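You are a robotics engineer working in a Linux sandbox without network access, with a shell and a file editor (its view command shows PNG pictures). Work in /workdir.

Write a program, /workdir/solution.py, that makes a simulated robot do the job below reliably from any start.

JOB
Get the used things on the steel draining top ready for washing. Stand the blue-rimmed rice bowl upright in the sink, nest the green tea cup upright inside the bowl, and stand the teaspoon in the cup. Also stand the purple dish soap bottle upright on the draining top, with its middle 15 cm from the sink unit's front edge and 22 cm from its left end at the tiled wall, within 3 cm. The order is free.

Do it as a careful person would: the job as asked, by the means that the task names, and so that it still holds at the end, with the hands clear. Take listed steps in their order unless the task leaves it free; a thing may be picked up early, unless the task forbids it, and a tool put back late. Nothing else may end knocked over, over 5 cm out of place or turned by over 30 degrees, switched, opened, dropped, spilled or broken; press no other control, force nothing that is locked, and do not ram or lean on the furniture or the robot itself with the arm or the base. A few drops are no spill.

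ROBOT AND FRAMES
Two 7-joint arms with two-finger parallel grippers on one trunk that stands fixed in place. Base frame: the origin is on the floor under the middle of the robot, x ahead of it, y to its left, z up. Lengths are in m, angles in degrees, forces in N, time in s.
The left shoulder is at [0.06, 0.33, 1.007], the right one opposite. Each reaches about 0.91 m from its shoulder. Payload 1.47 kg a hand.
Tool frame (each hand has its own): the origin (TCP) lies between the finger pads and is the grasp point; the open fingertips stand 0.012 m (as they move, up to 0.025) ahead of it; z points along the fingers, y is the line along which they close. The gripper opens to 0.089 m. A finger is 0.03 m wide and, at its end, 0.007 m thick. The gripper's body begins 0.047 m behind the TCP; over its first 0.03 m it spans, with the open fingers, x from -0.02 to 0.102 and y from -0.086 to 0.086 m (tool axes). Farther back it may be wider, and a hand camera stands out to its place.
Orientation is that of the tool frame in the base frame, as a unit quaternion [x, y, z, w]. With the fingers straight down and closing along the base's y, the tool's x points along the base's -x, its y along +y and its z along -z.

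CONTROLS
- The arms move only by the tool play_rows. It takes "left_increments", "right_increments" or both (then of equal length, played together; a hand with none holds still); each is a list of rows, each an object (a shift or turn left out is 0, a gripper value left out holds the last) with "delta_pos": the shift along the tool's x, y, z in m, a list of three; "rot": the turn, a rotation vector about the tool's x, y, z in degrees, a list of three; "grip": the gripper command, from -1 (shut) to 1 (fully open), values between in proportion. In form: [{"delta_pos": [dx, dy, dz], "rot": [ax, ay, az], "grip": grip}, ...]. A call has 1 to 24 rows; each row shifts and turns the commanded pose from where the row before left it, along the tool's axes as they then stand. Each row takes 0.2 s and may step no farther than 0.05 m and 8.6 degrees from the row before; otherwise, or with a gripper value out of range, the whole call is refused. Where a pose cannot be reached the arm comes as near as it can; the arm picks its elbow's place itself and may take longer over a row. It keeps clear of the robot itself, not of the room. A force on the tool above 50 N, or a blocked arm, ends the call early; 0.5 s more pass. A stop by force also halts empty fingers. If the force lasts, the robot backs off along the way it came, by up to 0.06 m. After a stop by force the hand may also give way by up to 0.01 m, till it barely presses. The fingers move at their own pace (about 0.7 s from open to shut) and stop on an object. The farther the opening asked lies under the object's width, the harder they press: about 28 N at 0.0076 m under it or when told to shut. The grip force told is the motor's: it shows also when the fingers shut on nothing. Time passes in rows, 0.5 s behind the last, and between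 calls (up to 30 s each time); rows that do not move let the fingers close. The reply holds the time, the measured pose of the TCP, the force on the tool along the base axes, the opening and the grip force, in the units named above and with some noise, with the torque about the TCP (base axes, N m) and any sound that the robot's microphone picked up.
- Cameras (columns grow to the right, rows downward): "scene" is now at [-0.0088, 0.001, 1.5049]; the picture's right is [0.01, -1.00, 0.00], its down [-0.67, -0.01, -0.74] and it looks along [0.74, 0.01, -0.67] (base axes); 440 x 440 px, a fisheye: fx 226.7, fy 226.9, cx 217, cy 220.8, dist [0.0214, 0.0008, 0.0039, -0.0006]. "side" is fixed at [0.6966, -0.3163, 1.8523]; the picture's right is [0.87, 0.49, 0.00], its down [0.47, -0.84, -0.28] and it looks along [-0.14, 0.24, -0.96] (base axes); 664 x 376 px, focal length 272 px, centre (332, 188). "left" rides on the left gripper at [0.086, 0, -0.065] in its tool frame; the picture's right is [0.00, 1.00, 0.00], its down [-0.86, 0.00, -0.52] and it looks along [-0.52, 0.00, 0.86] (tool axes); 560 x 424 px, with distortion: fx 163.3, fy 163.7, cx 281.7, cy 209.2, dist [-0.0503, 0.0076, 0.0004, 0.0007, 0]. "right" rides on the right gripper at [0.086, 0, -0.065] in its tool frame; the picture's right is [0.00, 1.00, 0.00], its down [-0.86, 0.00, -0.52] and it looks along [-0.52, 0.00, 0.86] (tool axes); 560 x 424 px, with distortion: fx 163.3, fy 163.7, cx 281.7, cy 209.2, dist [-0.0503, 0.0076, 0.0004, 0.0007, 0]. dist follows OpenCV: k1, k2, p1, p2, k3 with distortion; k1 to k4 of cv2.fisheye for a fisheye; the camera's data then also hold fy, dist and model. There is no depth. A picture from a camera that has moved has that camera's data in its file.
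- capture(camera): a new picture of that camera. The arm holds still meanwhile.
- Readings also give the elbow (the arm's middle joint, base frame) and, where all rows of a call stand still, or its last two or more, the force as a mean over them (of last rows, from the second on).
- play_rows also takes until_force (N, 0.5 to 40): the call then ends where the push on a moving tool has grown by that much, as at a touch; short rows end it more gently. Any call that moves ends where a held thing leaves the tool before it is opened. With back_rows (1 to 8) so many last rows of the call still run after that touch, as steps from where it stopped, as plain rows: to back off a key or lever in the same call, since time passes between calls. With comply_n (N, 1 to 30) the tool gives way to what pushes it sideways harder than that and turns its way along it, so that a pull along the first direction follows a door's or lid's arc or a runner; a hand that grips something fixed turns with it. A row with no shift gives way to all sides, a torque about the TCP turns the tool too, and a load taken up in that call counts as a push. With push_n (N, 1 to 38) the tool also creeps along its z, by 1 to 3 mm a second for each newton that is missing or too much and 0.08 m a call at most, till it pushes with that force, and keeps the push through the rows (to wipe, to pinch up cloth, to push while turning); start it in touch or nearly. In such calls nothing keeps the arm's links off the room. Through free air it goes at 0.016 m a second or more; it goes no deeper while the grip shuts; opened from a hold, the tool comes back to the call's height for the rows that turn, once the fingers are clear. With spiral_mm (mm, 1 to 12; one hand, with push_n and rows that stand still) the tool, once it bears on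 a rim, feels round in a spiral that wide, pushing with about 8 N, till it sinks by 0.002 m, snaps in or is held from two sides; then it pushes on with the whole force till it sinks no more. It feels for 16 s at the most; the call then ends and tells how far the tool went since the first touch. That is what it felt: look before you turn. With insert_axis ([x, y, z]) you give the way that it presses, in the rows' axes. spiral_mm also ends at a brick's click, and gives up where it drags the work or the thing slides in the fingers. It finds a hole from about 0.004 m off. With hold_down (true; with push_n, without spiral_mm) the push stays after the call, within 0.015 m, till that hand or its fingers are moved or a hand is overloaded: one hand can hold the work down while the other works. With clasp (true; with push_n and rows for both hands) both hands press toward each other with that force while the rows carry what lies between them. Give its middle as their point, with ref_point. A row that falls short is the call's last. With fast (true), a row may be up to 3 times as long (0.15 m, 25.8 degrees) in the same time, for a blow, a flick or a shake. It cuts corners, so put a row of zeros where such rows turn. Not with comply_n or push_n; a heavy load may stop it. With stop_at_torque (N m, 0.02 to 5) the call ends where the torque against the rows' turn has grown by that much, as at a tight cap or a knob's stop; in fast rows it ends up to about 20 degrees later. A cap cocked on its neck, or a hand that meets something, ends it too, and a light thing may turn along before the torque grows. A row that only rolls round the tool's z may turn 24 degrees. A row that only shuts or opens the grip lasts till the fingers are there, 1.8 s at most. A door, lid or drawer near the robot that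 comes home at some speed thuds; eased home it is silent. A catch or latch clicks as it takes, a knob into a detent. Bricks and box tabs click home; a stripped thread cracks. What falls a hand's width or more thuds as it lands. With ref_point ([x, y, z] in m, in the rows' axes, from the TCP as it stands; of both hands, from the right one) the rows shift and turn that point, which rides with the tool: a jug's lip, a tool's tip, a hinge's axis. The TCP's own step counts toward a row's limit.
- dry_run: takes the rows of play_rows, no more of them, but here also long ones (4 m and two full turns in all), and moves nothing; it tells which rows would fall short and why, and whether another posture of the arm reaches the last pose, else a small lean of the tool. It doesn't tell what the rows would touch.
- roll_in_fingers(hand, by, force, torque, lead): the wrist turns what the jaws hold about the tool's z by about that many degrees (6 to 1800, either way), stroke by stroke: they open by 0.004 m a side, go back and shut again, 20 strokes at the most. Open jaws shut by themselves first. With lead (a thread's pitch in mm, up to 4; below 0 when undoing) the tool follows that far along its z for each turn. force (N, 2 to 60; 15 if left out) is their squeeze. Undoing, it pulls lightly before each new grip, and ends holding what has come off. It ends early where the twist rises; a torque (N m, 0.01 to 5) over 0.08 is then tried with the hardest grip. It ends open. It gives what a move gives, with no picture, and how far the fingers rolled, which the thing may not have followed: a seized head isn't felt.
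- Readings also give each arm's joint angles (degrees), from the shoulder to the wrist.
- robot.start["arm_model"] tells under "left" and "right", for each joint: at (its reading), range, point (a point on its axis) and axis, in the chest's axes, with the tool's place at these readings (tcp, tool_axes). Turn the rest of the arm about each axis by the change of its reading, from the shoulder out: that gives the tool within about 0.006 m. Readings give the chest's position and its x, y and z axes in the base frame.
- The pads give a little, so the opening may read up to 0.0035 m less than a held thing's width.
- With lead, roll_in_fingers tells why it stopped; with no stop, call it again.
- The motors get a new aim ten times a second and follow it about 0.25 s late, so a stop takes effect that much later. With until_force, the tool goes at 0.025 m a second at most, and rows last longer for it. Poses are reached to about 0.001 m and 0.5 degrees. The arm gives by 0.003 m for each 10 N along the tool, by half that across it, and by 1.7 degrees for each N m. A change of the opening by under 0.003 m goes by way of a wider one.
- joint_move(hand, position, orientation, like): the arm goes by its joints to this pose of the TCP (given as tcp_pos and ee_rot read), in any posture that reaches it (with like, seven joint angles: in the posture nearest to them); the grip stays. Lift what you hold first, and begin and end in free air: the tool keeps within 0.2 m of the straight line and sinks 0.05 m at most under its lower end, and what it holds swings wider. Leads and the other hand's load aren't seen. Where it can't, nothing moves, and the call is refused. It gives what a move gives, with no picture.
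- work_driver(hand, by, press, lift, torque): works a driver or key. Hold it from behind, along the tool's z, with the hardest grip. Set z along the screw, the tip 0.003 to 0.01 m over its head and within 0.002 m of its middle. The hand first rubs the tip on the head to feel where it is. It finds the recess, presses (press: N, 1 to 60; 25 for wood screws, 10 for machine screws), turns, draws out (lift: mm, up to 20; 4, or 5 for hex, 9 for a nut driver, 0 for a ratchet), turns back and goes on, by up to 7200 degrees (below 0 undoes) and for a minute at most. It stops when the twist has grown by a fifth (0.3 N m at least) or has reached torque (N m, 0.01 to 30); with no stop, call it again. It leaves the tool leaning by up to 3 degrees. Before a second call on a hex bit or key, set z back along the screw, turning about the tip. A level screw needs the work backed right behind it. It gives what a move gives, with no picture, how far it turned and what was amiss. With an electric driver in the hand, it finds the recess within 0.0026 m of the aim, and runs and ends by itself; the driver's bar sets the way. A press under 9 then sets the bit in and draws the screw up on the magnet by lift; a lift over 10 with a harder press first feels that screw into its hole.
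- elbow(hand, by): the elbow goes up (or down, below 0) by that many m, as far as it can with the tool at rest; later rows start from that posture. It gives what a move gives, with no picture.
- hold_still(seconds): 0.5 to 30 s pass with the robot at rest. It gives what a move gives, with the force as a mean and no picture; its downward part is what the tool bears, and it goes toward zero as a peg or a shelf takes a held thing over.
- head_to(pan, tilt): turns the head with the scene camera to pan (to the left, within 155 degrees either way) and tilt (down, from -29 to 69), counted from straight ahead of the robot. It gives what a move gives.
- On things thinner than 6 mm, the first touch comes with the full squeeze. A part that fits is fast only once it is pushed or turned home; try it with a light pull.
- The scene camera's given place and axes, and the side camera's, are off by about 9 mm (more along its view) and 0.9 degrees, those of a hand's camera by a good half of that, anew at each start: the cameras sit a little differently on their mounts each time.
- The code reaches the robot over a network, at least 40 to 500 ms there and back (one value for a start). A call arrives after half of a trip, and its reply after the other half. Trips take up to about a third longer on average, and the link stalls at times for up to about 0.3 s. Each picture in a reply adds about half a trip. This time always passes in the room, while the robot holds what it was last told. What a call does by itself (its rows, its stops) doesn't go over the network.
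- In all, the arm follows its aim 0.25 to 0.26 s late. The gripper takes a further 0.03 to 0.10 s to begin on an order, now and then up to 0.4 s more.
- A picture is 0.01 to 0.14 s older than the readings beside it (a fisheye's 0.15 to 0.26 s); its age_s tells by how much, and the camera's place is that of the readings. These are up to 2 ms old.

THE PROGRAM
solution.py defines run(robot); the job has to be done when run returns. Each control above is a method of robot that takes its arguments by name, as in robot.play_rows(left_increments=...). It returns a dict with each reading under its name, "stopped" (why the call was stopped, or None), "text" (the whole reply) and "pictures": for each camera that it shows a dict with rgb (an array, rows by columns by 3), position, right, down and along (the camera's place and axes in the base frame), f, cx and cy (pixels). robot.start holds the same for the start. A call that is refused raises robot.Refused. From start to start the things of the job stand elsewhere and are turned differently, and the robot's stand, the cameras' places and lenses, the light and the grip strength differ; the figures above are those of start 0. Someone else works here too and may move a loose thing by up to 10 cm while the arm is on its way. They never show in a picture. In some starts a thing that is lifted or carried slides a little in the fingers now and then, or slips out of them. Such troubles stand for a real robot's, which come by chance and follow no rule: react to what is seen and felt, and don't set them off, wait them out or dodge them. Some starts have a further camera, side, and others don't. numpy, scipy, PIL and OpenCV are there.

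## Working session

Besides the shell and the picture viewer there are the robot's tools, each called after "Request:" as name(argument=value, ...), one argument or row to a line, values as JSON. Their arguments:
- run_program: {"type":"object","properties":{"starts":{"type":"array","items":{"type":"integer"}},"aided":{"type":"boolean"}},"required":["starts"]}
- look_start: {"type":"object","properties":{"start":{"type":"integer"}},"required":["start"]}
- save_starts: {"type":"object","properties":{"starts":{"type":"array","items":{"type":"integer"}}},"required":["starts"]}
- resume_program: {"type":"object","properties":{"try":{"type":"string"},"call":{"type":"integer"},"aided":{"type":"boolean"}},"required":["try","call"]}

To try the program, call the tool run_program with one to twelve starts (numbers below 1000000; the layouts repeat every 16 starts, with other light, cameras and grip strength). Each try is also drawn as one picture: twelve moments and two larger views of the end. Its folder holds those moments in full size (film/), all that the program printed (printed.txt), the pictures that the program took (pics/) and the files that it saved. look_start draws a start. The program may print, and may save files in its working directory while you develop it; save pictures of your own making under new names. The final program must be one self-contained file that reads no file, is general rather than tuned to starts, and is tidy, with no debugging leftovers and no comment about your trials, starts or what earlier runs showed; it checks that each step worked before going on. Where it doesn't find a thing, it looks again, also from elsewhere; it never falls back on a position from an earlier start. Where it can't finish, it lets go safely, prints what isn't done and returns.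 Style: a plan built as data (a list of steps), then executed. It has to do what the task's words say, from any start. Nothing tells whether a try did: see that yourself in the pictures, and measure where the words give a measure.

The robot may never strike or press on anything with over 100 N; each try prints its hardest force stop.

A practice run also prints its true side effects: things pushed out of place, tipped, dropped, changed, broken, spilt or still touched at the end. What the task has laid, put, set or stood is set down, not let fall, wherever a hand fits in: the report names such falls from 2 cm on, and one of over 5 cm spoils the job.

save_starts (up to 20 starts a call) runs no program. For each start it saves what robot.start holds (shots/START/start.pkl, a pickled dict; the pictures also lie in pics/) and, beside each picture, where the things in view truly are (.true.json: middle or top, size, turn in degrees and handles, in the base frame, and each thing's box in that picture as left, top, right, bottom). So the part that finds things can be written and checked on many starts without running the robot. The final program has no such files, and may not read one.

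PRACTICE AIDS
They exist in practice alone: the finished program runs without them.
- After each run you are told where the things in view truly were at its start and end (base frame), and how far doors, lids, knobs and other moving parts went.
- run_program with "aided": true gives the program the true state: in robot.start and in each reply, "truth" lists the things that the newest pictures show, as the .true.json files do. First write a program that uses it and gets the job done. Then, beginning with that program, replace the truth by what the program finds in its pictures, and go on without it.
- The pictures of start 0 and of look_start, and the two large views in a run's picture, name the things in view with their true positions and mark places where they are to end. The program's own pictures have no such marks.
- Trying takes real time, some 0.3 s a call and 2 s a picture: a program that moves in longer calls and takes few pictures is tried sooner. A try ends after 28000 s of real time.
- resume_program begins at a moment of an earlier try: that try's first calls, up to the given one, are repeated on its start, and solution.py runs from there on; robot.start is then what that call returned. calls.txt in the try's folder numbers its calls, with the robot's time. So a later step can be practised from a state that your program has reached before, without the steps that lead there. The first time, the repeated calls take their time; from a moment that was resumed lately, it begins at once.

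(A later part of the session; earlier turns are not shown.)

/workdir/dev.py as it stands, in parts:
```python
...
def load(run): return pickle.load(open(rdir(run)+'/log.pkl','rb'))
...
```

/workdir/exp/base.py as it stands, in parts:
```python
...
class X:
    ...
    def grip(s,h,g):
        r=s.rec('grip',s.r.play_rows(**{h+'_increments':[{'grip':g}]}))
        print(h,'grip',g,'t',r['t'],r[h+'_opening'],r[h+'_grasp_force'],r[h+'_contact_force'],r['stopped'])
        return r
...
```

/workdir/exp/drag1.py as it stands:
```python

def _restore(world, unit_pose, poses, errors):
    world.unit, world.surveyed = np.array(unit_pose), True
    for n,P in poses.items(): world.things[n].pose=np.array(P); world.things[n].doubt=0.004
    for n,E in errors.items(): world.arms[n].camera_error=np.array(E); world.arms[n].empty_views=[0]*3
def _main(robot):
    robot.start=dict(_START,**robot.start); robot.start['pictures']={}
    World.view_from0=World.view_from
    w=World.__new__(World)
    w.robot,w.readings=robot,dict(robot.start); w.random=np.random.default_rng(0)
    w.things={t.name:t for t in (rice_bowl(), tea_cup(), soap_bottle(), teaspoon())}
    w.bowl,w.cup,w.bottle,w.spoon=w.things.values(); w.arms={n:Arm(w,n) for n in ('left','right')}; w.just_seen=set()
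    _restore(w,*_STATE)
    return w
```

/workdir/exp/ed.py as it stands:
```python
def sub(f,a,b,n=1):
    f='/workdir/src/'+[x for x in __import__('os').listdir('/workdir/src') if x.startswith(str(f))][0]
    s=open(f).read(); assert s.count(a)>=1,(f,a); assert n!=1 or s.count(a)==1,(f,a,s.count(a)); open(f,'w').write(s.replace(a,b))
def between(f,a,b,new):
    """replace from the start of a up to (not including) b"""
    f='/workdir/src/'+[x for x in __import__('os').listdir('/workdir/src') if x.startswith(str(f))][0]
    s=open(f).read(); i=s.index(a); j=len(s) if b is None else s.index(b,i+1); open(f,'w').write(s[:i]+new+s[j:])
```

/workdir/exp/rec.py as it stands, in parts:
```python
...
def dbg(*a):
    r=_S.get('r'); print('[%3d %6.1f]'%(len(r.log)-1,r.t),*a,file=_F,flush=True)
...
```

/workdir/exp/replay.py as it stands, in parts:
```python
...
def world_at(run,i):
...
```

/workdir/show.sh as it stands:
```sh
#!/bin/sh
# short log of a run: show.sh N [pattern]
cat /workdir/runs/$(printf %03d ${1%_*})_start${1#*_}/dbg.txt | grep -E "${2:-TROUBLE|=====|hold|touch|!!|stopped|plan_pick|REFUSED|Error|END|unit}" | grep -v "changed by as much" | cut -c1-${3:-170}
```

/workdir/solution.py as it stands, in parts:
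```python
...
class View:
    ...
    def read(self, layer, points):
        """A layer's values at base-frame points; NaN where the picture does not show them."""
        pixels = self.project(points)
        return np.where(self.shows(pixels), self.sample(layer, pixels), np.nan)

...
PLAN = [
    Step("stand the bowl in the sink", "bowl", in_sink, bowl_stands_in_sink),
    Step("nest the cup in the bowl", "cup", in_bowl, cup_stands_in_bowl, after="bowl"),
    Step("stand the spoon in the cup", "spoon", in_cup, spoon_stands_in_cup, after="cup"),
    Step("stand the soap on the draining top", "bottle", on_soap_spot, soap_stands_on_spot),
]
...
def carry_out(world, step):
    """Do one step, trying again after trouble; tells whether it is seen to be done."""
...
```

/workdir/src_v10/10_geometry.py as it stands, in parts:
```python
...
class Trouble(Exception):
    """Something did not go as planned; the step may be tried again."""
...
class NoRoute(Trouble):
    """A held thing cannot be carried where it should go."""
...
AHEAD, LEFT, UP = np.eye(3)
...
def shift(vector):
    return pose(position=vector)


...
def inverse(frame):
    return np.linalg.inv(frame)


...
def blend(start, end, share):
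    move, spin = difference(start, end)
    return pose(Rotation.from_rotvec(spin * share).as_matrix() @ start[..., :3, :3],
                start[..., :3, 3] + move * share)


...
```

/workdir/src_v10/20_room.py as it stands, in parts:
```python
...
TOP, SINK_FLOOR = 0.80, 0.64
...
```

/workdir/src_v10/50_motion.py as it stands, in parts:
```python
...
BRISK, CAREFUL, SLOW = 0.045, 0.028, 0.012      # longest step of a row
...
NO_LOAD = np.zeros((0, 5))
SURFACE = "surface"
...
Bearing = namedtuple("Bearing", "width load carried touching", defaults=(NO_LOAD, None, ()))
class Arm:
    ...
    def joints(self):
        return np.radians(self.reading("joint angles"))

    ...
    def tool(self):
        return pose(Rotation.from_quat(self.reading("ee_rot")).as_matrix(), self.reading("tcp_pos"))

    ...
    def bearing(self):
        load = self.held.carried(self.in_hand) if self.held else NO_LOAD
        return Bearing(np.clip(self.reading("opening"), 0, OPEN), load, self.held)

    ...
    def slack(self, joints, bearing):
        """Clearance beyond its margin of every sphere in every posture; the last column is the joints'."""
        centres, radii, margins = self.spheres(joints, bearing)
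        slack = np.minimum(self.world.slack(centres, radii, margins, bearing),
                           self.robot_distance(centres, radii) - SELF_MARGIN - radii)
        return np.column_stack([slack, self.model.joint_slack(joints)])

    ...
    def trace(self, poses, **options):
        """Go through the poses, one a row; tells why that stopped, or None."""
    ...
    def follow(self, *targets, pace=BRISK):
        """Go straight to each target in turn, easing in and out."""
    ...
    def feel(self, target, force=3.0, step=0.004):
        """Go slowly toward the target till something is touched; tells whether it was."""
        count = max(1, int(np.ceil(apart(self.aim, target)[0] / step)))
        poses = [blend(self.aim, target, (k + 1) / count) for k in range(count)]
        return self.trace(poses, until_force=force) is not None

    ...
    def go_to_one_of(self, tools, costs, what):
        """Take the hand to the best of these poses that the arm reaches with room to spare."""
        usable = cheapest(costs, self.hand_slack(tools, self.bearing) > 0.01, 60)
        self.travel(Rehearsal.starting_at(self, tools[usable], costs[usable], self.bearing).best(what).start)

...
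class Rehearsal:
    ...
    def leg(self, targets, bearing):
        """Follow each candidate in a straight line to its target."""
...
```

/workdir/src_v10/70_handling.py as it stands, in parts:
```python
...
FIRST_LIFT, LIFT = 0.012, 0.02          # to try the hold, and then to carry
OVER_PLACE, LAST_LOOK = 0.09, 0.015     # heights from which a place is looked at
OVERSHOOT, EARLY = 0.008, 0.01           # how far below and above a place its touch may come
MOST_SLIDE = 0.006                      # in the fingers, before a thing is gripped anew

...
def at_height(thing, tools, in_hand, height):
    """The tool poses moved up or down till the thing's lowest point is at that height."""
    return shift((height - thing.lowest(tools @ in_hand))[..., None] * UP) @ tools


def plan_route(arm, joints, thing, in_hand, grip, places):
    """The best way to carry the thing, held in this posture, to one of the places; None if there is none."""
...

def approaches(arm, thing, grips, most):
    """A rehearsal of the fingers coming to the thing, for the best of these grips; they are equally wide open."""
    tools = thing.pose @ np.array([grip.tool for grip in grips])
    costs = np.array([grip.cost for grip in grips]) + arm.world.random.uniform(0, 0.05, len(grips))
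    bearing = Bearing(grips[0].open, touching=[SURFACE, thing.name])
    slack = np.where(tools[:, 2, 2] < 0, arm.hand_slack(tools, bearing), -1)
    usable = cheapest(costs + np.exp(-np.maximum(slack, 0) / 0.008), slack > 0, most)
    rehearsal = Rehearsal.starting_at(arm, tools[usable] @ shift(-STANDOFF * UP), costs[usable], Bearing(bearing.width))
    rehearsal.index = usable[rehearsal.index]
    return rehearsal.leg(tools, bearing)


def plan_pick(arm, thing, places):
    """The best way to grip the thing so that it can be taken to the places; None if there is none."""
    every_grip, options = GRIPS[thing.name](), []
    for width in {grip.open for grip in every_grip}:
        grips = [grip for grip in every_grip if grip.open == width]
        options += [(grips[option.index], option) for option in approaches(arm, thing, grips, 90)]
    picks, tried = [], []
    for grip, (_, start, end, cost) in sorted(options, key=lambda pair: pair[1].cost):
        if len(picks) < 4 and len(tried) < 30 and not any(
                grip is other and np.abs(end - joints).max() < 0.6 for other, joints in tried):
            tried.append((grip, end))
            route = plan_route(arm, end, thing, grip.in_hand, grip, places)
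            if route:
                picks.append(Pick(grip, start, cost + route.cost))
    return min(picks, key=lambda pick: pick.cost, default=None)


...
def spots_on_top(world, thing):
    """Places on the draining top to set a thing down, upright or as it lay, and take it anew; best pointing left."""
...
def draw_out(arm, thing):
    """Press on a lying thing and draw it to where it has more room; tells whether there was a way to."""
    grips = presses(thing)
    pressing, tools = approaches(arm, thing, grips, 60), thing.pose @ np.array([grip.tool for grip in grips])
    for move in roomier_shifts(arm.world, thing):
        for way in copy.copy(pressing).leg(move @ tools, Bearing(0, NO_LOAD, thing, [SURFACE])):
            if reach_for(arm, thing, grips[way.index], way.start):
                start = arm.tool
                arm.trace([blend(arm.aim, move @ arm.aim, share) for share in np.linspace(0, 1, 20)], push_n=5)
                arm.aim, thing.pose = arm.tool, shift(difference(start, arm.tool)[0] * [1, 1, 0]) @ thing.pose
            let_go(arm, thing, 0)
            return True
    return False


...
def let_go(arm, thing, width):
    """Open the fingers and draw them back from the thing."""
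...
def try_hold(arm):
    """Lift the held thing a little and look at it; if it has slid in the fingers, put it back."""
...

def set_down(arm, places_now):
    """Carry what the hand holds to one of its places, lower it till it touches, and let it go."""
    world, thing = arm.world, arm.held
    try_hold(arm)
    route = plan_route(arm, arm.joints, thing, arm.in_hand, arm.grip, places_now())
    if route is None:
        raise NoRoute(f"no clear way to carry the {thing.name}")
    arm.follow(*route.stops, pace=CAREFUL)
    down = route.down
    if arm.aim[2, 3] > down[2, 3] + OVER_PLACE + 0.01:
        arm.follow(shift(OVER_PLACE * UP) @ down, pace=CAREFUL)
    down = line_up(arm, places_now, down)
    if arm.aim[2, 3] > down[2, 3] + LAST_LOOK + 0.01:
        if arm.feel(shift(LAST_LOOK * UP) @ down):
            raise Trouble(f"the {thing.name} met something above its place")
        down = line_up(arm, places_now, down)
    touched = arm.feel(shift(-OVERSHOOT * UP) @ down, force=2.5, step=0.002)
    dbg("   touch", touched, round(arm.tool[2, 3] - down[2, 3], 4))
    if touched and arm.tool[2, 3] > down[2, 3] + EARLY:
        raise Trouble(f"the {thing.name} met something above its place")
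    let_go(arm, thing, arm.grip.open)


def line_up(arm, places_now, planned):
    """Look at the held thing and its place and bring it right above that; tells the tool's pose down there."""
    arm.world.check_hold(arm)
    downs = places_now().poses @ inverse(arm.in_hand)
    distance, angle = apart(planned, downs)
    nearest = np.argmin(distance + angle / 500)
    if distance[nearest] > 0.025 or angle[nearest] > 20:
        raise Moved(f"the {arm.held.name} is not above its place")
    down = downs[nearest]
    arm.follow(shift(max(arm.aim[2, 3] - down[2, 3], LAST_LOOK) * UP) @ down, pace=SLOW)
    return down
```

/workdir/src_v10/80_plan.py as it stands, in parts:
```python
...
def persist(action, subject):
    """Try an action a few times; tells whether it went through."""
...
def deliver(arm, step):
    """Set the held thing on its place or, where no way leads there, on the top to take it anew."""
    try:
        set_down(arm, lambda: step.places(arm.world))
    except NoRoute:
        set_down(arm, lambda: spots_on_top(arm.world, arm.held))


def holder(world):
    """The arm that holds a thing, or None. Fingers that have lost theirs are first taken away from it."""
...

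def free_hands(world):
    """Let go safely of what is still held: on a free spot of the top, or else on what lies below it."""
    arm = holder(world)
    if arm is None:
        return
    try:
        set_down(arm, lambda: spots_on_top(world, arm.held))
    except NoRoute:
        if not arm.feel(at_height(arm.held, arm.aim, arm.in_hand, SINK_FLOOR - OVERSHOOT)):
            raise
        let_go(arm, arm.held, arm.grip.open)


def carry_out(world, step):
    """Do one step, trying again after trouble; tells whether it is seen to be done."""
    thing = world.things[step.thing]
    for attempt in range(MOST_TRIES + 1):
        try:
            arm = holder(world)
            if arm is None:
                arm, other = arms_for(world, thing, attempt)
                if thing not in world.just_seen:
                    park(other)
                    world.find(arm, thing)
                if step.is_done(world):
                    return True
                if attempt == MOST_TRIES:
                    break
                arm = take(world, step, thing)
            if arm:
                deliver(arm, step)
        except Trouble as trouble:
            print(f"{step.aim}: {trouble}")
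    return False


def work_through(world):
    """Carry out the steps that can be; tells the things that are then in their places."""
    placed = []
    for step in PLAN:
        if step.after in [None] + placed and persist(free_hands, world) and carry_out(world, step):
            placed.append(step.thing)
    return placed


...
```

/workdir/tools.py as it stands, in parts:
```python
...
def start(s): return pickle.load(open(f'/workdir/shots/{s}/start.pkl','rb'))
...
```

```bash
cd /workdir && cat > /tmp/e11.py <<'E'
from dev import *
L=load('12_32')
for i in range(82,94):
    n,k,o=L[i]
    if n=='capture': continue
    print(i,n,{a:b for a,b in k.items() if 'increments' not in a and a not in('like','orientation')}, o['t'],o['left_tcp_pos'],o['left_joint angles'],o['left_contact_force'],o['left_wrist_torque'],o['left_elbow'])
n,k,o=L[89]; print(k['left_increments'][:3]); print(o['text'][:1500])
E
python /tmp/e11.py; sed -n '/^\[ 81/,/^\[ 97/p' runs/012_start32/dbg.txt | cut -c1-200 | grep -v "   bo\|   cup"; ls runs/012_start32/film
```

```text
82 play_rows {} 172.6 [0.4332, 0.3869, 0.9332] [-22.7, -8.5, 22.8, 131.2, -15.2, 67.4, 126.9] [-0.1, -0.3, 0.5] [-0.02, 0.01, -0.01] [0.0717, 0.3137, 1.3045]
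83 joint_move {'hand': 'left', 'position': [0.3931471487341628, 0.3749065428545527, 0.8928934533444468]} 175.5 [0.3929, 0.3747, 0.8925] [-17.7, -18.4, 26.3, 150.1, -27.2, 53.8, 24.7] [0.4, -0.2, 0.9] [0.0, -0.02, 0.0] [0.0215, 0.2929, 1.3006]
84 hold_still {'seconds': 0.5} 176.6 [0.393, 0.3748, 0.8926] [-17.7, -18.4, 26.3, 150.1, -27.2, 53.9, 24.8] [0.2, -0.7, 0.1] [0.02, -0.01, 0.01] [0.0215, 0.2929, 1.3006]
86 play_rows {} 183.0 [0.3939, 0.3747, 0.8926] [-17.8, -18.0, 26.4, 149.6, -27.2, 54.2, 25.3] [0.4, -1.0, -0.4] [-0.01, 0.04, -0.02] [0.0255, 0.2946, 1.3002]
87 play_rows {'until_force': 3.0} 187.1 [0.3934, 0.4102, 0.8361] [-23.7, -9.4, 24.8, 153.1, -39.5, 43.6, 32.4] [0.3, 0.3, -1.0] [-0.01, -0.02, -0.02] [0.0682, 0.3095, 1.3032]
88 play_rows {'until_force': 3.0} 190.0 [0.3935, 0.4104, 0.8295] [-24.0, -8.0, 24.9, 153.1, -41.2, 42.9, 34.0] [0.1, 0.1, 1.0] [0.04, -0.02, 0.01] [0.077, 0.315, 1.3074]
89 play_rows {'push_n': 5} 194.7 [0.4413, 0.3314, 0.8302] [-17.2, 4.2, 31.3, 139.4, -40.6, 53.9, 44.1] [-0.5, 0.9, 1.2] [0.01, 0.03, 0.0] [0.1313, 0.3259, 1.2942]
90 play_rows {} 195.7 [0.4414, 0.3317, 0.8305] [-17.3, 4.1, 31.3, 139.4, -40.5, 53.9, 44.1] [-1.1, 1.0, 2.3] [0.04, 0.03, 0.03] [0.1313, 0.3259, 1.2942]
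91 play_rows {} 197.4 [0.4415, 0.296, 0.8895] [-14.1, -2.7, 34.0, 135.0, -30.8, 62.7, 38.3] [0.5, 1.0, -0.3] [-0.02, -0.01, 0.02] [0.0977, 0.3087, 1.3021]
92 joint_move {'hand': 'left', 'position': [0.4453567822773072, 0.3431335262494416, 0.9413654117058508]} 199.1 [0.4454, 0.3437, 0.9418] [-18.9, -18.4, 17.2, 140.3, 3.6, 53.1, 25.8] [-0.3, 0.6, 0.1] [0.01, 0.0, 0.01] [0.0234, 0.2994, 1.3008]
93 hold_still {'seconds': 0.5} 200.2 [0.4456, 0.3434, 0.9417] [-18.8, -18.3, 17.2, 140.3, 3.5, 53.1, 25.8] [-0.4, 0.8, 0.1] [0.01, 0.01, -0.01] [0.0234, 0.2994, 1.3008]
[{'delta_pos': [5.551115123125783e-17, -1.1102230246251565e-16, 0.0], 'rot': [-3.4874518148137168e-15, -1.5747084765264923e-17, 2.9520021436976156e-17]}, {'delta_pos': [0.002591537413628109, 0.003964131530184933, -0.002295740854297512], 'rot': [-3.4874518148137168e-15, -1.5747084765264923e-17, 2.9520021436976156e-17]}, {'delta_pos': [0.0025915374136280533, 0.003964131530184933, -0.002295740854297401], 'rot': [-3.4874518148137168e-15, -1.5747084765264923e-17, 2.9520021436976156e-17]}]
t: 194.7
left_tcp_pos: [0.4413, 0.3314, 0.8302]
left_ee_rot: [0.964, 0.004, -0.005, -0.265]
left_contact_force: [-0.5, 0.9, 1.2]
left_wrist_torque: [0.01, 0.03, 0.0]
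left_opening: 0.0
left_grasp_force: 0.0
left_joint angles: [-17.2, 4.2, 31.3, 139.4, -40.6, 53.9, 44.1]
left_elbow: [0.1313, 0.3259, 1.2942]
right_tcp_pos: [0.1999, -0.2997, 1.24]
right_ee_rot: [1.0, -0.001, 0.0, 0.0]
right_contact_force: [-0.1, 0.4, -0.1]
right_wrist_torque: [0.02, -0.02, 0.03]
right_opening: 0.089
right_grasp_force: 0.1
right_joint angles: [-12.9, -49.5, 7.1, 106.4, 6.4, 122.6, -4.7]
right_elbow: [-0.1228, -0.28, 1.2383]
left joints allow a turn about the tool's z of: [220.0, -130.0]
chest position: [-0.0003, 0.0, 1.007]
chest axes: [[1.0, 0.0, 0.0001], [0.0, 1.0, 0.0], [-0.0001, 0.0, 1.0]]
head pan, tilt: [-6.8, 36.6]
stops so far: 1, the hardest at 50 N
stopped in row 20 (left hand): the force on the tool passed its limit at 50 N (the readings are from after the stop); the commanded pose is now the measured one
[ 81  163.6] study spoon True 4.2s
[ 81  163.6]       spoon [0.4083, 0.4279, 0.8] h-141 t0 d4.3 err [0.3, -0.1, 1.0] true yaw -140.0 tilt 3
[ 81  163.6] plan_pick left spoon 0.1s None
[ 81  163.6] plan_pick left spoon 2.3s ('grip 1.05 all 6.01 w 0.008', '[0.4304, 0.4451, 0.8282] h38 t135', [-60.0, -34.0, 75.0, 157.0, 147.0, -8.0, -90.0])
[ 82  172.6] width [0.0] -> 0.0 20.6 [-0.1, -0.3, 0.5]
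[ 85  176.6] study spoon True 5.3s
[ 85  176.6]       spoon [0.4084, 0.4286, 0.8] h-141 t0 d4.0 err [0.4, 0.6, 1.0] true yaw -140.0 tilt 3
[ 87  187.1] feel False left [0.1, 0.2, 0.2] [0.3, 0.3, -1.0]
[ 88  190.0] feel True left [-0.0, 0.0, -2.2] [0.1, 0.1, 1.0]
[ 89  194.7]   stopped: stopped in row 20 (left hand): the force on the tool passed its limit at 50 N (the readings are from after the stop); the commanded pose is now the measured one
[ 90  195.7] width [0.0, 0.0] -> 0.0 0.1 [-1.1, 1.0, 2.3]
[ 91  197.4] draw_out ok True
[ 94  200.2] study spoon False 4.5s
[ 94  200.2]       spoon [0.4562, 0.3496, 0.8] h-141 t0 dinf err [4.2, -10.4, 1.0] true yaw -132.0 tilt 3
[ 97  209.2] study spoon True 0.4s
00_0s.png
01_19s.png
02_69s.png
03_87s.png
04_123s.png
05_148s.png
06_195s.png
07_232s.png
08_294s.png
09_355s.png
10_445s.png
11_510s.png
```

```bash
cd /workdir && python - <<'E'
import sys; sys.path.insert(0,'exp')
from ed import *
sub(70,'''OVERSHOOT, EARLY = 0.008, 0.01           # how far below and above a place its touch may come
''','''ON_SURFACE, IN_DISH = 0.025, 0.01       # how far below or above a place its touch may come
''')
between(70,'def set_down(','def line_up','''def set_down(arm, places_now):
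    """Carry what the hand holds to one of its places, lower it till it touches, and let it go."""
    thing = arm.held
    try_hold(arm)
    places = places_now()
    route = plan_route(arm, arm.joints, thing, arm.in_hand, arm.grip, places)
    if route is None:
        raise NoRoute(f"no clear way to carry the {thing.name}")
    arm.follow(*route.stops, pace=CAREFUL)
    if arm.aim[2, 3] > route.down[2, 3] + OVER_PLACE + 0.01:
        arm.follow(shift(OVER_PLACE * UP) @ route.down, pace=CAREFUL)
    down, touched = line_up(arm, places_now, route.down), False
    if arm.aim[2, 3] > down[2, 3] + LAST_LOOK + 0.01:
        touched = arm.feel(shift(LAST_LOOK * UP) @ down)
        down = down if touched else line_up(arm, places_now, down)
    leeway = ON_SURFACE if SURFACE in places.touching else IN_DISH
    touched = touched or arm.feel(shift(-leeway * UP) @ down, force=2.5, step=0.002)
    dbg("   touch", touched, round(arm.tool[2, 3] - down[2, 3], 4))
    if arm.tool[2, 3] > down[2, 3] + leeway:
        raise Trouble(f"the {thing.name} met something above its place")
    let_go(arm, thing, arm.grip.open)


def set_aside(arm):
    """Set the held thing on a free spot of the top; where no straight way leads there, first go by the joints."""
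    spots = spots_on_top(arm.world, arm.held)
    try:
        set_down(arm, lambda: spots)
    except NoRoute:
        arm.go_to_one_of(shift(OVER_PLACE * UP) @ spots.poses @ inverse(arm.in_hand), spots.costs, "a free spot")
        raise


def set_down_here(arm):
    """Lower the held thing onto whatever lies below it."""
    if not arm.feel(at_height(arm.held, arm.aim, arm.in_hand, SINK_FLOOR - ON_SURFACE)):
        raise Trouble(f"there is nothing under the {arm.held.name}")
    let_go(arm, arm.held, arm.grip.open)


''')
sub(70,'''        options += [(grips[option.index], option) for option in approaches(arm, thing, grips, 90)]
''','''        lifted = shift(FIRST_LIFT * UP) @ tools_for(thing, grips)
        ways = approaches(arm, thing, grips, 90).leg(lifted, Bearing(grips[0].width, NO_LOAD, thing, [SURFACE]))
        options += [(grips[way.index], way) for way in ways]
''')
sub(70,'''def approaches(arm''','''def tools_for(thing, grips):
    return thing.pose @ np.array([grip.tool for grip in grips])


def approaches(arm''')
sub(70,'''    tools = thing.pose @ np.array([grip.tool for grip in grips])
    costs''','''    tools = tools_for(thing, grips)
    costs''')
sub(70,'''approaches(arm, thing, grips, 60), thing.pose @ np.array([grip.tool for grip in grips])''','''approaches(arm, thing, grips, 60), tools_for(thing, grips)''')
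sub(70,'''                start = arm.tool
                arm.trace([blend(arm.aim, move @ arm.aim, share) for share in np.linspace(0, 1, 20)], push_n=5)
''','''                start, poses = arm.tool, [blend(arm.aim, move @ arm.aim, share) for share in np.linspace(0, 1, 20)]
                arm.trace(poses, push_n=5, insert_axis=(-start[2, :3]).tolist())
''')
sub(80,'''        set_down(arm, lambda: spots_on_top(arm.world, arm.held))


def holder''','''        set_aside(arm)


def holder''')
between(80,'def free_hands','def carry_out','''def free_hands(world):
    """Let go safely of what is still held; tells whether the hands are then empty."""
    for release in (set_aside, set_aside, set_aside, set_down_here):
        try:
            arm = holder(world)
            if arm:
                release(arm)
        except Trouble as trouble:
            print(f"{release.__name__}: {trouble}")
    return not any(arm.held for arm in world.arms.values())


''')
sub(80,'''and persist(free_hands, world) and''','''and free_hands(world) and''')
sub(80,'''        persist(free_hands, world)
''','''        free_hands(world)
''')
E
cat exp/mkresume.py; cat exp/replay.py; grep -n OVERSHOOT src/*.py
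```

```text
# usage: mkresume.py RUN CALL body.py  -> solution.py that rebuilds the world as it was at that call and runs body(world)
exec(open('/workdir/dev.py').read())
run,i,body=sys.argv[1],int(sys.argv[2]),sys.argv[3]
L=load(run); st=dict(L[0][2])
for n,k,o in L[1:i+1]: st.update(o)
st={k:v for k,v in st.items() if k not in('pictures','truth','text')}
m=[m for m in marks(run) if m[0]<=i][-1]
src=''.join(open(f).read() for f in sorted(glob.glob('/workdir/src/*.py')))+open('/workdir/exp/rec.py').read()
src+='\n_START=%r\n_STATE=%r\n'%(json.loads(json.dumps(st,default=lambda a:np.asarray(a).tolist())),(m[1].tolist(),{n:P.tolist() for n,P in m[2].items() if P is not None},{n:E.tolist() for n,E in m[3].items()}))
src+=open('/workdir/exp/drag1.py').read()+open(body).read()+'\ndef _run(r): body(_main(r))\n'
open('/workdir/solution.py','w').write(src)
exec(open('/workdir/dev.py').read())
def world_at(run,i):
    L=load(run)
    class R:
        class Refused(Exception): pass
        start=L[0][2]
    w=World(R())
    for n,k,o in L[1:i+1]: w.readings.update(o)
    m=[m for m in marks(run) if m[0]<=i][-1]
    w.unit=m[1]; w.surveyed=True
    for n,t in w.things.items(): t.pose=m[2][n]
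    for n,a in w.arms.items(): a.camera_error=m[3][n]; a.aim=a.tool
    return w
```

```bash
cd /workdir && cat exp/drag1.py; cat > /tmp/body.py <<'E'
def body(w):
    w.just_seen.add(w.spoon)
    carry_out(w,PLAN[2])
E
python exp/mkresume.py 12_32 81 /tmp/body.py && python -c "import ast;ast.parse(open('solution.py').read())"
```

```text
def _restore(world, unit_pose, poses, errors):
    world.unit, world.surveyed = np.array(unit_pose), True
    for n,P in poses.items(): world.things[n].pose=np.array(P); world.things[n].doubt=0.004
    for n,E in errors.items(): world.arms[n].camera_error=np.array(E); world.arms[n].empty_views=[0]*3
def _main(robot):
    robot.start=dict(_START,**robot.start); robot.start['pictures']={}
    World.view_from0=World.view_from
    w=World.__new__(World)
    w.robot,w.readings=robot,dict(robot.start); w.random=np.random.default_rng(0)
    w.things={t.name:t for t in (rice_bowl(), tea_cup(), soap_bottle(), teaspoon())}
    w.bowl,w.cup,w.bottle,w.spoon=w.things.values(); w.arms={n:Arm(w,n) for n in ('left','right')}; w.just_seen=set()
    _restore(w,*_STATE)
    return w
```

Request:
resume_program(
  try="012_start32",
  call=81,
  aided=true,
)

```text
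start 32: the program ran to its end; ended at 328 s after 69 calls; force stops 0; side effects: none; picture: runs/013_start32/film.png
truly, at the start (base frame, m): used rice bowl middle [0.495, 0.213, 0.831], turned -95.0 degrees; sink bowl top [0.59, -0.146, 0.64], turned -90.0 degrees; tea cup middle [0.625, 0.22, 0.839], turned -101.0 degrees; teaspoon middle [0.408, 0.428, 0.802], turned -140.0 degrees; dish soap bottle middle [0.781, -0.453, 0.894], turned -5.0 degrees; draining top top [0.55, 0.32, 0.8], turned -90.0 degrees; heater outlet lever middle [0.652, -0.124, 0.94], turned to 0.0 degrees (shut 0.0, open 70.0); heater outlet hose middle [0.711, -0.022, 0.988], turned to 0.0 degrees (shut 0.0, open 40.0); heater ignition button middle [0.738, 0.05, 1.093], slid to -0.0 (shut 0.0, open 0.005); heater temperature dial middle [0.753, 0.05, 1.093], turned to 100.0 degrees (shut 0.0, open 200.0); net sponge middle [0.514, -0.472, 1.163], turned -85.0 degrees; heater capacity slider middle [0.782, 0.083, 1.018], slid to 0.032 (shut 0.0, open 0.032)
truly, at the end (base frame, m): used rice bowl middle [0.517, -0.101, 0.671], turned -136.0 degrees; sink bowl top [0.59, -0.146, 0.64], turned -90.0 degrees; tea cup middle [0.518, -0.102, 0.687], turned -99.0 degrees; teaspoon middle [0.509, -0.124, 0.714], turned 60.0 degrees; dish soap bottle middle [0.781, -0.453, 0.894], turned -5.0 degrees; draining top top [0.55, 0.32, 0.8], turned -90.0 degrees; heater outlet lever middle [0.652, -0.124, 0.94], turned to 0.0 degrees (shut 0.0, open 70.0); heater outlet hose middle [0.711, -0.022, 0.988], turned to 0.0 degrees (shut 0.0, open 40.0); cold tap spout middle [0.771, -0.235, 0.922], turned to 0.0 degrees (shut 0.0, open 100.0); net sponge middle [0.514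, -0.472, 1.163], turned -85.0 degrees; drain basket middle [0.638, -0.148, 0.588], turned -70.0 degrees; heater ignition button middle [0.738, 0.05, 1.093], slid to -0.0 (shut 0.0, open 0.005); heater temperature dial middle [0.753, 0.05, 1.093], turned to 100.0 degrees (shut 0.0, open 200.0); heater water valve middle [0.845, -0.131, 1.049], turned to 180.0 degrees (shut 0.0, open 180.0); cold tap handle middle [0.845, -0.185, 1.042], turned to 0.0 degrees (shut 0.0, open 150.0)
truly, parts that move: heater outlet lever turns from 0 (shut) to 70 (open) degrees: 0 at the start, 0 to 0 on the way, 0 at the end; heater outlet hose turns from 0 (shut) to 40 (open) degrees: 0 at the start, 0 to 0 on the way, 0 at the end; heater ignition button slides from 0 (shut) to 5 (open) mm: -0 at the start, -0 to -0 on the way, -0 at the end; heater temperature dial turns from 0 (shut) to 200 (open) degrees: 100 at the start, 100 to 100 on the way, 100 at the end; heater capacity slider slides from 0 (shut) to 32 (open) mm: 32 at the start, 32 to 32 on the way, 32 at the end; cold tap spout turns from 0 (shut) to 100 (open) degrees: 0 at the start, 0 to 0 on the way, 0 at the end; heater water valve turns from 0 (shut) to 180 (open) degrees: 180 at the start, 180 to 180 on the way, 180 at the end; cold tap handle turns from 0 (shut) to 150 (open) degrees: 0 at the start, 0 to 0 on the way, 0 at the end
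stand the spoon in the cup: no clear way to the spoon
```

```bash
cd /workdir; ./show.sh 13_32 "spoon|TROUBLE|stopped|feel|touch|draw|REF" 200 | sed -n 1,80p; python - <<'E'
from dev import *
L=load('13_32')
for i,(n,k,o) in enumerate(L):
    if 'push_n' in k: print(i,L[i-1][2]['left_tcp_pos'],k['insert_axis'],o['text'][:900])
E
```

```text
[  0    0.0] plan_pick left spoon 0.1s None
[  0    0.0] plan_pick left spoon 2.0s ('grip 1.20 all 6.54 w 0.008', '[0.4186, 0.4359, 0.8282] h38 t135', [-56.0, -36.0, 70.0, 157.0, 161.0, -9.0, -105.0])
[  5  173.1] study spoon True 4.0s
[  5  173.1]       spoon [0.4081, 0.429, 0.8] h-141 t0 d4.0 err [0.1, 1.0, 1.0] true yaw -140.0 tilt 3
[  7  182.6] feel False left [0.2, -0.1, -0.6] [0.6, 0.3, -0.3]
[  8  185.3] feel True left [0.1, 0.2, -2.1] [-0.6, 0.4, 1.2]
[ 11  192.5] draw_out ok True
[ 14  195.4] study spoon False 3.5s
[ 14  195.4]       spoon [0.4589, 0.3415, 0.8] h-141 t0 dinf err [6.9, -17.5, 1.0] true yaw -134.0 tilt 3
[ 17  203.2] study spoon True 3.6s
[ 17  203.2]       spoon [0.4534, 0.361, 0.8] h-133 t0 d6.4 err [1.4, 2.0, 1.0] true yaw -134.0 tilt 3
[ 17  203.2] plan_pick left spoon 1.2s ('grip 0.22 all 7.70 w 0.008', '[0.4711, 0.3794, 0.8275] h-133 t168', [60.0, 77.0, -105.0, 117.0, 69.0, 109.0, 166.0])
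[ 21  212.0] study spoon True 5.2s
[ 21  212.0]       spoon [0.4521, 0.3596, 0.8] h-133 t0 d3.9 err [0.1, 0.6, 1.0] true yaw -134.0 tilt 3
[ 23  222.3] feel False left [-0.2, 0.0, 0.1] [0.2, 0.3, -0.3]
[ 24  224.8] feel True left [-0.4, 0.3, -3.5] [-1.2, -0.2, 1.6]
[ 27  231.9] draw_out ok True
[ 30  234.6] study spoon True 5.4s
[ 30  234.6]       spoon [0.4173, 0.342, 0.8] h-134 t0 d4.4 err [0.3, 2.0, 1.0] true yaw -134.0 tilt 3
[ 30  234.6] plan_pick left spoon 2.7s ('grip 0.37 all 5.08 w 0.008', '[0.4246, 0.3495, 0.8275] h-134 t168', [-86.0, -19.0, 73.0, 133.0, 27.0, 67.0, -163.0])
[ 30  234.6] draw_out ok False
[ 35  249.6] study spoon True 3.8s
[ 35  249.6]       spoon [0.4184, 0.3403, 0.8] h-132 t0 d3.5 err [1.4, 0.3, 1.0] true yaw -134.0 tilt 3
[ 35  249.6] pick_up TROUBLE Trouble no clear way to the spoon
[ 35  249.6] plan_pick left spoon 2.1s ('grip 1.14 all 5.45 w 0.008', '[0.4422, 0.3659, 0.8249] h47 t180', [-89.0, -50.0, 74.0, 137.0, 51.0, 71.0, 2.0])
[ 35  249.6] draw_out ok False
[ 40  263.1] study spoon True 3.7s
[ 40  263.1]       spoon [0.4183, 0.3417, 0.8] h-132 t0 d4.3 err [1.3, 1.7, 1.0] true yaw -134.0 tilt 3
[ 42  271.9] feel False left [-0.1, -0.3, 0.2] [-0.1, 0.2, 0.4]
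[ 43  273.8] feel True left [0.1, -0.4, -5.2] [-0.4, -0.2, 1.1]
[ 47  277.5]       spoon [0.4169, 0.3403, 0.8128] h-132 t0 dinf err [-0.1, -0.7, 1.8] true yaw -133.0 tilt 3
[ 47  277.5] hold spoon 0.58 open 0.0104 in grip [-2.0, -0.2, -0.5] [0.5, 0.0, 0.0]
[ 55  297.3]       spoon [0.5098, -0.1158, 0.8071] h57 t56 dinf err [4.1, 8.4, 4.8] true yaw 59.0 tilt 65
[ 55  297.3] hold spoon 0.53 open 0.0104 in grip [2.4, -0.4, -1.5] [-0.1, 12.0, 1.0]
[ 57  305.8] feel False left [0.1, 0.3, 0.2] [0.8, -0.5, 0.0]
[ 59  307.0]       spoon [0.5015, -0.1295, 0.7284] h58 t79 dinf err [0.0, 2.1, 0.9] true yaw 62.0 tilt 77
[ 59  307.0] hold spoon 0.58 open 0.0104 in grip [-0.6, -0.6, 0.2] [-1.0, 0.5, 1.2]
[ 61  312.1]   stopped: stopped in row 11 (left hand): the arm was blocked; the commanded pose is now the measured one
[ 61  312.1] feel True left [-2.5, 2.2, -13.7] [-0.5, -0.4, 0.4]
[ 61  312.1]    touch True 0.0037
[ 66  320.7] study spoon False 3.7s
[ 66  320.7]       spoon [0.5131, -0.1179, 0.7228] h56 t78 dinf err [5.5, 8.6, 9.4] true yaw 60.0 tilt 69
[ 69  327.9] study spoon True 0.2s
[ 69  327.9]       spoon [0.493, -0.1176, 0.7143] h17 t68 d5.8 err [-13.4, 7.2, 1.5] true yaw 60.0 tilt 69
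[ 69  327.9] ===== stand the spoon in the cup True
9 [0.3931, 0.4106, 0.8294] [0.003713100068846231, 0.501951975507129, 0.8648875228446583] t: 190.0
left_tcp_pos: [0.4439, 0.3231, 0.8299]
left_ee_rot: [0.965, 0.004, -0.004, -0.261]
left_contact_force: [-0.8, 2.2, 4.1]
left_wrist_torque: [0.08, 0.08, -0.03]
left_opening: 0.0
left_grasp_force: 21.0
left_joint angles: [-6.1, 4.3, 21.0, 138.7, -39.0, 53.6, 43.6]
left_elbow: [0.1329, 0.318, 1.2969]
right_tcp_pos: [0.1997, -0.2996, 1.2397]
right_ee_rot: [1.0, -0.001, 0.0, 0.0]
right_contact_force: [0.5, -0.3, 0.3]
right_wrist_torque: [0.03, -0.01, 0.01]
right_opening: 0.089
right_grasp_force: 0.1
right_joint angles: [-12.9, -49.5, 7.1, 106.4, 6.4, 122.6, -4.7]
right_elbow: [-0.1225, -0.2809, 1.2383]
left joints allow a turn about the tool's z of: [220.0, -130.0]
chest position: [-0.0003, 0.0, 1.007]
chest axes: [[1.0, 0.0, 0.0001], [0.0, 1.0, 0.0], [-0.0001, 0.0, 1.0]]
head pan, tilt: [-6.8, 36.6]
25 [0.4391, 0.3453, 0.8305] [0.0002717385874788454, 0.0044617078370607485, 0.9999900096107546] t: 229.4
left_tcp_pos: [0.4047, 0.326, 0.8305]
left_ee_rot: [0.866, -0.5, 0.003, -0.003]
left_contact_force: [1.1, 0.7, 3.1]
left_wrist_torque: [-0.01, -0.03, 0.01]
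left_opening: 0.0
left_grasp_force: 20.6
left_joint angles: [-25.5, -11.3, 27.1, 153.2, 8.4, 36.7, -65.6]
left_elbow: [0.0587, 0.3024, 1.3032]
right_tcp_pos: [0.1997, -0.2997, 1.2397]
right_ee_rot: [1.0, -0.001, 0.0, 0.0]
right_contact_force: [-0.1, -0.5, -0.5]
right_wrist_torque: [-0.01, 0.04, 0.04]
right_opening: 0.089
right_grasp_force: 0.0
right_joint angles: [-12.9, -49.5, 7.1, 106.4, 6.4, 122.6, -4.7]
right_elbow: [-0.1225, -0.2809, 1.2383]
left joints allow a turn about the tool's z of: [110.0, -280.0]
chest position: [-0.0003, 0.0, 1.007]
chest axes: [[1.0, 0.0, 0.0001], [0.0, 1.0, 0.0], [-0.0001, 0.0, 1.0]]
head pan, tilt: [-6.8, 36.6]
```

```bash
cd /workdir && cat > /tmp/e12.py <<'E'
exec(open('/workdir/exp/replay.py').read())
L=load('13_32')
w=world_at('12_32',81); a=w.arms['left']
for i in range(36,68):
    n,k,o=L[i]
    if n=='capture': continue
    w.readings.update(o)
    s=a.slack(a.joints[None],a.bearing._replace(touching=[SURFACE,'spoon','cup'],carried=w.spoon))[0]; j=s[:-1].argmin()
    print(i,n[:6], o['t'],o['left_tcp_pos'],o['left_joint angles'],o['left_contact_force'],o['left_elbow'],'slack %.3f #%d js %.3f'%(s[j],j,s[-1]))
print(L[61][2]['text'][-700:]); print(L[0][2].keys())
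print(np.degrees(a.model.low) if hasattr(a.model,'low') else '')
E
python /tmp/e12.py; sed -n 1,22p src/30_arm.py; sed -n 54,130p src/30_arm.py
```

```text
36 play_r 256.9 [0.4351, 0.3596, 0.8964] [-80.2, -15.1, 69.0, 133.0, 22.5, 65.0, -159.4] [1.2, -0.4, -0.2] [0.0972, 0.2652, 1.2936] slack 0.016 #14 js 0.023
37 joint_ 259.3 [0.4349, 0.3588, 0.9023] [-85.8, -34.5, 72.0, 134.8, 38.6, 69.4, -80.0] [0.3, -0.8, 0.3] [0.0999, 0.1727, 1.2573] slack 0.052 #14 js 0.079
38 joint_ 261.9 [0.4426, 0.3661, 0.8945] [-87.5, -46.4, 73.6, 137.4, 48.4, 68.5, 4.1] [-0.2, 0.1, -0.2] [0.1004, 0.128, 1.2225] slack 0.031 #47 js 0.072
39 hold_s 263.1 [0.4425, 0.366, 0.8947] [-87.4, -46.4, 73.5, 137.4, 48.4, 68.5, 4.0] [-0.6, 0.2, 0.0] [0.1004, 0.128, 1.2225] slack 0.031 #47 js 0.072
41 play_r 267.9 [0.4428, 0.367, 0.8947] [-87.6, -46.3, 73.5, 137.3, 48.4, 68.4, 3.9] [-0.1, 0.1, -0.4] [0.1041, 0.1247, 1.2221] slack 0.030 #47 js 0.073
42 play_r 271.9 [0.4423, 0.3676, 0.8287] [-93.7, -44.5, 86.3, 141.0, 55.5, 58.4, 1.0] [-0.1, 0.2, 0.4] [0.1265, 0.1322, 1.2168] slack 0.030 #47 js 0.063
43 play_r 273.8 [0.4421, 0.3677, 0.8251] [-94.3, -44.4, 87.2, 141.1, 55.9, 57.8, 0.8] [-0.4, -0.2, 1.1] [0.1278, 0.1315, 1.2174] slack 0.029 #47 js 0.063
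44 play_r 275.2 [0.442, 0.3667, 0.8251] [-94.1, -44.4, 87.2, 141.1, 55.9, 57.8, 1.0] [0.0, -0.4, 0.3] [0.1278, 0.1315, 1.2174] slack 0.030 #47 js 0.063
45 play_r 276.3 [0.4422, 0.3673, 0.837] [-92.6, -44.5, 84.5, 140.8, 54.2, 59.3, 1.6] [0.0, 0.1, -1.3] [0.1214, 0.1324, 1.2184] slack 0.029 #47 js 0.063
46 hold_s 277.5 [0.4421, 0.3675, 0.8371] [-92.6, -44.4, 84.5, 140.8, 54.2, 59.4, 1.6] [0.1, -0.1, -0.5] [0.1214, 0.1324, 1.2184] slack 0.030 #47 js 0.063
48 play_r 279.9 [0.4417, 0.3674, 0.8568] [-90.2, -44.6, 80.3, 140.0, 51.7, 62.1, 2.8] [0.0, 0.3, 0.2] [0.1145, 0.1295, 1.2236] slack 0.030 #47 js 0.065
49 play_r 283.1 [0.4522, 0.294, 0.8565] [-80.4, -39.2, 82.2, 138.7, 47.3, 58.0, -23.1] [-0.3, -1.2, -0.9] [0.0821, 0.1449, 1.2385] slack 0.037 #3 js 0.069
50 play_r 286.4 [0.4625, 0.2229, 0.8562] [-76.4, -31.9, 88.2, 134.9, 40.5, 54.0, -48.1] [-0.4, -0.5, -0.4] [0.0762, 0.1671, 1.2586] slack 0.044 #3 js 0.079
51 play_r 290.4 [0.4864, 0.0539, 0.895] [-99.4, -18.8, 115.6, 123.2, 64.6, 61.3, -94.1] [0.0, 0.4, -1.6] [0.126, 0.2245, 1.2772] slack 0.104 #7 js 0.109
52 play_r 294.5 [0.5104, -0.1158, 0.9345] [-129.4, -46.7, 140.8, 83.8, 89.6, 99.8, -126.9] [0.3, 0.4, 0.8] [0.2405, 0.1655, 1.1793] slack 0.019 #18 js 0.071
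53 play_r 296.1 [0.5106, -0.1146, 0.8471] [-131.7, -54.9, 144.4, 83.1, 91.9, 97.3, -133.9] [-0.5, 0.5, 0.8] [0.2612, 0.152, 1.1418] slack 0.044 #34 js 0.062
54 hold_s 297.3 [0.5103, -0.1148, 0.8473] [-131.6, -54.9, 144.4, 83.1, 91.8, 97.3, -133.9] [-0.1, 0.1, -0.1] [0.259, 0.1516, 1.1433] slack 0.044 #34 js 0.062
56 play_r 301.1 [0.5111, -0.1139, 0.8474] [-137.5, -59.0, 149.4, 81.0, 97.9, 104.2, -135.6] [-0.2, 0.4, -0.2] [0.2801, 0.1608, 1.118] slack 0.044 #14 js 0.049
57 play_r 305.8 [0.5114, -0.1144, 0.7684] [-140.0, -69.5, 152.0, 74.3, 99.7, 102.6, -139.5] [0.8, -0.5, 0.0] [0.2974, 0.1606, 1.0675] slack -0.028 #14 js 0.042
58 hold_s 307.0 [0.5112, -0.1143, 0.768] [-140.0, -69.5, 152.0, 74.3, 99.7, 102.6, -139.5] [0.3, 0.1, -0.2] [0.2974, 0.1606, 1.0675] slack -0.028 #14 js 0.042
60 play_r 309.3 [0.5192, -0.1017, 0.773] [-140.2, -68.1, 150.7, 75.9, 99.2, 102.6, -139.3] [-0.4, 0.9, -0.1] [0.2956, 0.1643, 1.0731] slack -0.019 #14 js 0.045
61 play_r 312.1 [0.5218, -0.1032, 0.7628] [-140.6, -70.1, 150.7, 73.8, 99.9, 102.5, -139.9] [-0.5, -0.4, 0.4] [0.2994, 0.1648, 1.0646] slack -0.029 #14 js 0.045
62 play_r 313.5 [0.5208, -0.1027, 0.7623] [-140.4, -70.0, 150.6, 74.2, 99.9, 102.4, -140.1] [-0.3, -0.4, 0.0] [0.2994, 0.1648, 1.0646] slack -0.029 #14 js 0.046
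63 joint_ 317.2 [0.4731, -0.1017, 1.1554] [-70.1, -18.3, 96.3, 90.6, 46.1, 68.7, -94.9] [0.2, -0.3, -0.6] [0.0749, 0.2221, 1.2844] slack 0.070 #9 js 0.140
64 joint_ 319.5 [0.5157, -0.0675, 0.8513] [1.1, 32.5, 40.2, 106.9, -6.7, 35.6, -50.3] [-0.1, 0.3, -0.5] [0.2524, 0.2923, 1.2313] slack 0.069 #36 js 0.152
65 hold_s 320.7 [0.5156, -0.0677, 0.8518] [1.1, 32.5, 40.2, 106.9, -6.7, 35.6, -50.3] [0.8, 0.1, 0.7] [0.2495, 0.2902, 1.235] slack 0.069 #36 js 0.152
67 joint_ 326.8 [0.4458, -0.1137, 0.8986] [24.4, 23.4, 32.0, 104.4, -32.1, 50.5, -107.3] [1.0, 0.1, -0.6] [0.1932, 0.2414, 1.2576] slack 0.103 #7 js 0.159
t_elbow: [0.2994, 0.1648, 1.0646]
right_tcp_pos: [0.1998, -0.2997, 1.2396]
right_ee_rot: [1.0, -0.001, 0.0, 0.0]
right_contact_force: [-0.7, -0.9, -0.6]
right_wrist_torque: [0.03, -0.05, 0.0]
right_opening: 0.089
right_grasp_force: 0.1
right_joint angles: [-12.9, -49.4, 7.1, 106.4, 6.4, 122.6, -4.7]
right_elbow: [-0.1234, -0.2787, 1.2367]
left joints allow a turn about the tool's z of: [30.0, -310.0]
the left forearm leant on something, up to 31 N
chest position: [-0.0002, 0.0, 1.007]
chest axes: [[1.0, 0.0, 0.0001], [0.0, 1.0, 0.0], [-0.0001, 0.0, 1.0]]
head pan, tilt: [-6.8, 36.6]
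stops so far: 1
stopped in row 11 (left hand): the arm was blocked; the commanded pose is now the measured one
dict_keys(['stopped', 'text', 't', 'left_tcp_pos', 'left_ee_rot', 'left_contact_force', 'left_wrist_torque', 'left_opening', 'left_grasp_force', 'left_joint angles', 'left_elbow', 'right_tcp_pos', 'right_ee_rot', 'right_contact_force', 'right_wrist_torque', 'right_opening', 'right_grasp_force', 'right_joint angles', 'right_elbow', 'chest position', 'chest axes', 'head pan, tilt', 'taken', 'truth', 'pictures', 'arm_model'])

# ---------------------------------------------------------------- model of an arm

OPEN = 0.089
# Spheres round the right arm with all joints at 0: link, centre from the shoulder, radius.
LINK_SPHERES = [
    (2, (0, 0, .10), .055), (2, (0, 0, .17), .05), (2, (.03, 0, .24), .05),
    (2, (.0525, .02, .293), .055), (2, (.0525, -.03, .293), .055),
    (3, (.0525, -.08, .293), .055), (3, (.015, -.08, .338), .055), (3, (-.025, -.075, .385), .055),
    (3, (-.025, -.035, .39), .052), (3, (-.025, 0, .395), .052), (3, (-.025, 0, .445), .05),
    (3, (-.025, 0, .49), .05), (4, (-.025, -.04, .54), .042), (4, (-.025, -.06, .585), .042),
    (4, (-.025, -.058, .6355), .05), (5, (-.025, -.02, .6355), .046), (5, (-.025, .018, .6355), .047),
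    (5, (-.065, .01, .64), .046), (5, (-.101, 0, .643), .05), (5, (-.101, 0, .685), .044),
    (5, (-.101, 0, .72), .05),
]
UPPER_ARM, WRIST_ON = slice(0, 5), slice(14, None)
LINK_MARGIN, WRIST_MARGIN, HAND_MARGIN, SELF_MARGIN = 0.018, 0.012, 0.007, 0.03
JOINT_MARGIN = np.radians(7)
ELBOW_BEND = np.radians([30, 172])
SEED_RANGE = np.radians([[-70, -45, -40, 50, -130, 0, -170], [90, 50, 100, 150, 130, 140, 170]])
EASY_POSTURE, EASY_RANGE = np.radians([[0, -5, 25, 105, 0, 80, 0], [55, 45, 55, 60, 80, 70, 200]])


class Kinematics:
    """Forward and inverse kinematics of one arm, for many postures (radians) at once."""

    def __init__(self, model, chest, mirrored):
        self.points = carry(chest, model["point"])
        self.axes = unit(np.array(model["axis"])) @ chest[:3, :3].T
        self.tool = chest @ pose(np.transpose(model["tool_axes"]), model["tcp"])
        self.limits = np.radians(model["range"])
        self.limits[3] = ELBOW_BEND
        straight = self.links(-np.radians([model["at"]]))[0]
        self.points = np.array([carry(link, point) for link, point in zip(straight, self.points)])
        self.axes = np.einsum("jab,jb->ja", straight[:, :3, :3], self.axes)
        self.tool = straight[6] @ self.tool
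        self.sphere_links = [link for link, _, _ in LINK_SPHERES]
        centres = np.array([centre for _, centre, _ in LINK_SPHERES]) * [1, -1 if mirrored else 1, 1]
        self.sphere_centres = self.points[1] + centres @ chest[:3, :3].T
        self.sphere_sizes = np.array([(radius, LINK_MARGIN if link < 4 else WRIST_MARGIN)
                                      for link, _, radius in LINK_SPHERES])
        self.flange = np.hstack([carry(inverse(self.tool), self.sphere_centres), self.sphere_sizes])[-3:]

    def links(self, joints):
        frames, frame = [], np.eye(4)
        for axis, point, angle in zip(self.axes, self.points, joints.T):
            cross = np.cross(np.eye(3), axis)
            rotation = (np.eye(3) + np.sin(angle)[:, None, None] * cross
                        + (1 - np.cos(angle))[:, None, None] * (cross @ cross))
            frame = frame @ pose(rotation, point - rotation @ point)
            frames.append(frame)
        return np.stack(frames, 1)

    def forward(self, joints):
        return self.links(joints)[:, 6] @ self.tool

    def approach(self, joints, targets, damping=1e-5, longest=0.6):
        """One least-motion step toward the targets, the way the arm itself follows a row."""
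        links = self.links(joints)
        tools = links[:, 6] @ self.tool
        axes = np.einsum("njab,jb->nja", links[..., :3, :3], self.axes)
        points = np.einsum("njab,jb->nja", links[..., :3, :3], self.points) + links[..., :3, 3]
        rates = np.concatenate([np.cross(axes, tools[:, None, :3, 3] - points), axes], -1)
        wanted = np.concatenate(difference(tools, targets), -1)[..., None]
        step = (rates @ np.linalg.solve(np.swapaxes(rates, 1, 2) @ rates + damping * np.eye(6), wanted))[..., 0]
        return joints + step * np.minimum(1, longest / (np.abs(step).max(1, keepdims=True) + 1e-9))

    def reaches(self, joints, targets):
        distance, angle = apart(self.forward(joints), targets)
        return (distance < 0.002) & (angle < 1)

    def postures(self, targets, tries, random):
        """Several postures for each target: the targets' indices and the joints."""
        index = np.repeat(np.arange(len(targets)), tries)
        joints = random.uniform(*SEED_RANGE, (len(index), 7))
        for damping in [1e-2] * 7 + [1e-4] * 7:
            joints = (self.approach(joints, targets[index], damping) + np.pi) % (2 * np.pi) - np.pi
        good = self.reaches(joints, targets[index]) & (self.joint_slack(joints) > 0)
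        return index[good], joints[good]

    def joint_slack(self, joints):
        """Room to the joints' ends, scaled to compare with clearances."""
        room = np.minimum(joints - self.limits[:, 0], self.limits[:, 1] - joints).min(-1)
        return 0.15 * (room - JOINT_MARGIN)

    def spheres(self, joints, tool_spheres):
        """Centres (postures x spheres x 3), radii and margins of the arm and what rides on it."""
        links = self.links(joints)
        own = links[:, self.sphere_links]
        arm = np.einsum("nsab,sb->nsa", own[..., :3, :3], self.sphere_centres) + own[..., :3, 3]
        tools = links[:, 6] @ self.tool
        hand = tool_spheres[:, :3] @ np.swapaxes(tools[:, :3, :3], 1, 2) + tools[:, None, :3, 3]
        sizes = np.vstack([self.sphere_sizes, tool_spheres[:, 3:]])
        return np.concatenate([arm, hand], 1), sizes[:, 0], sizes[:, 1]
```

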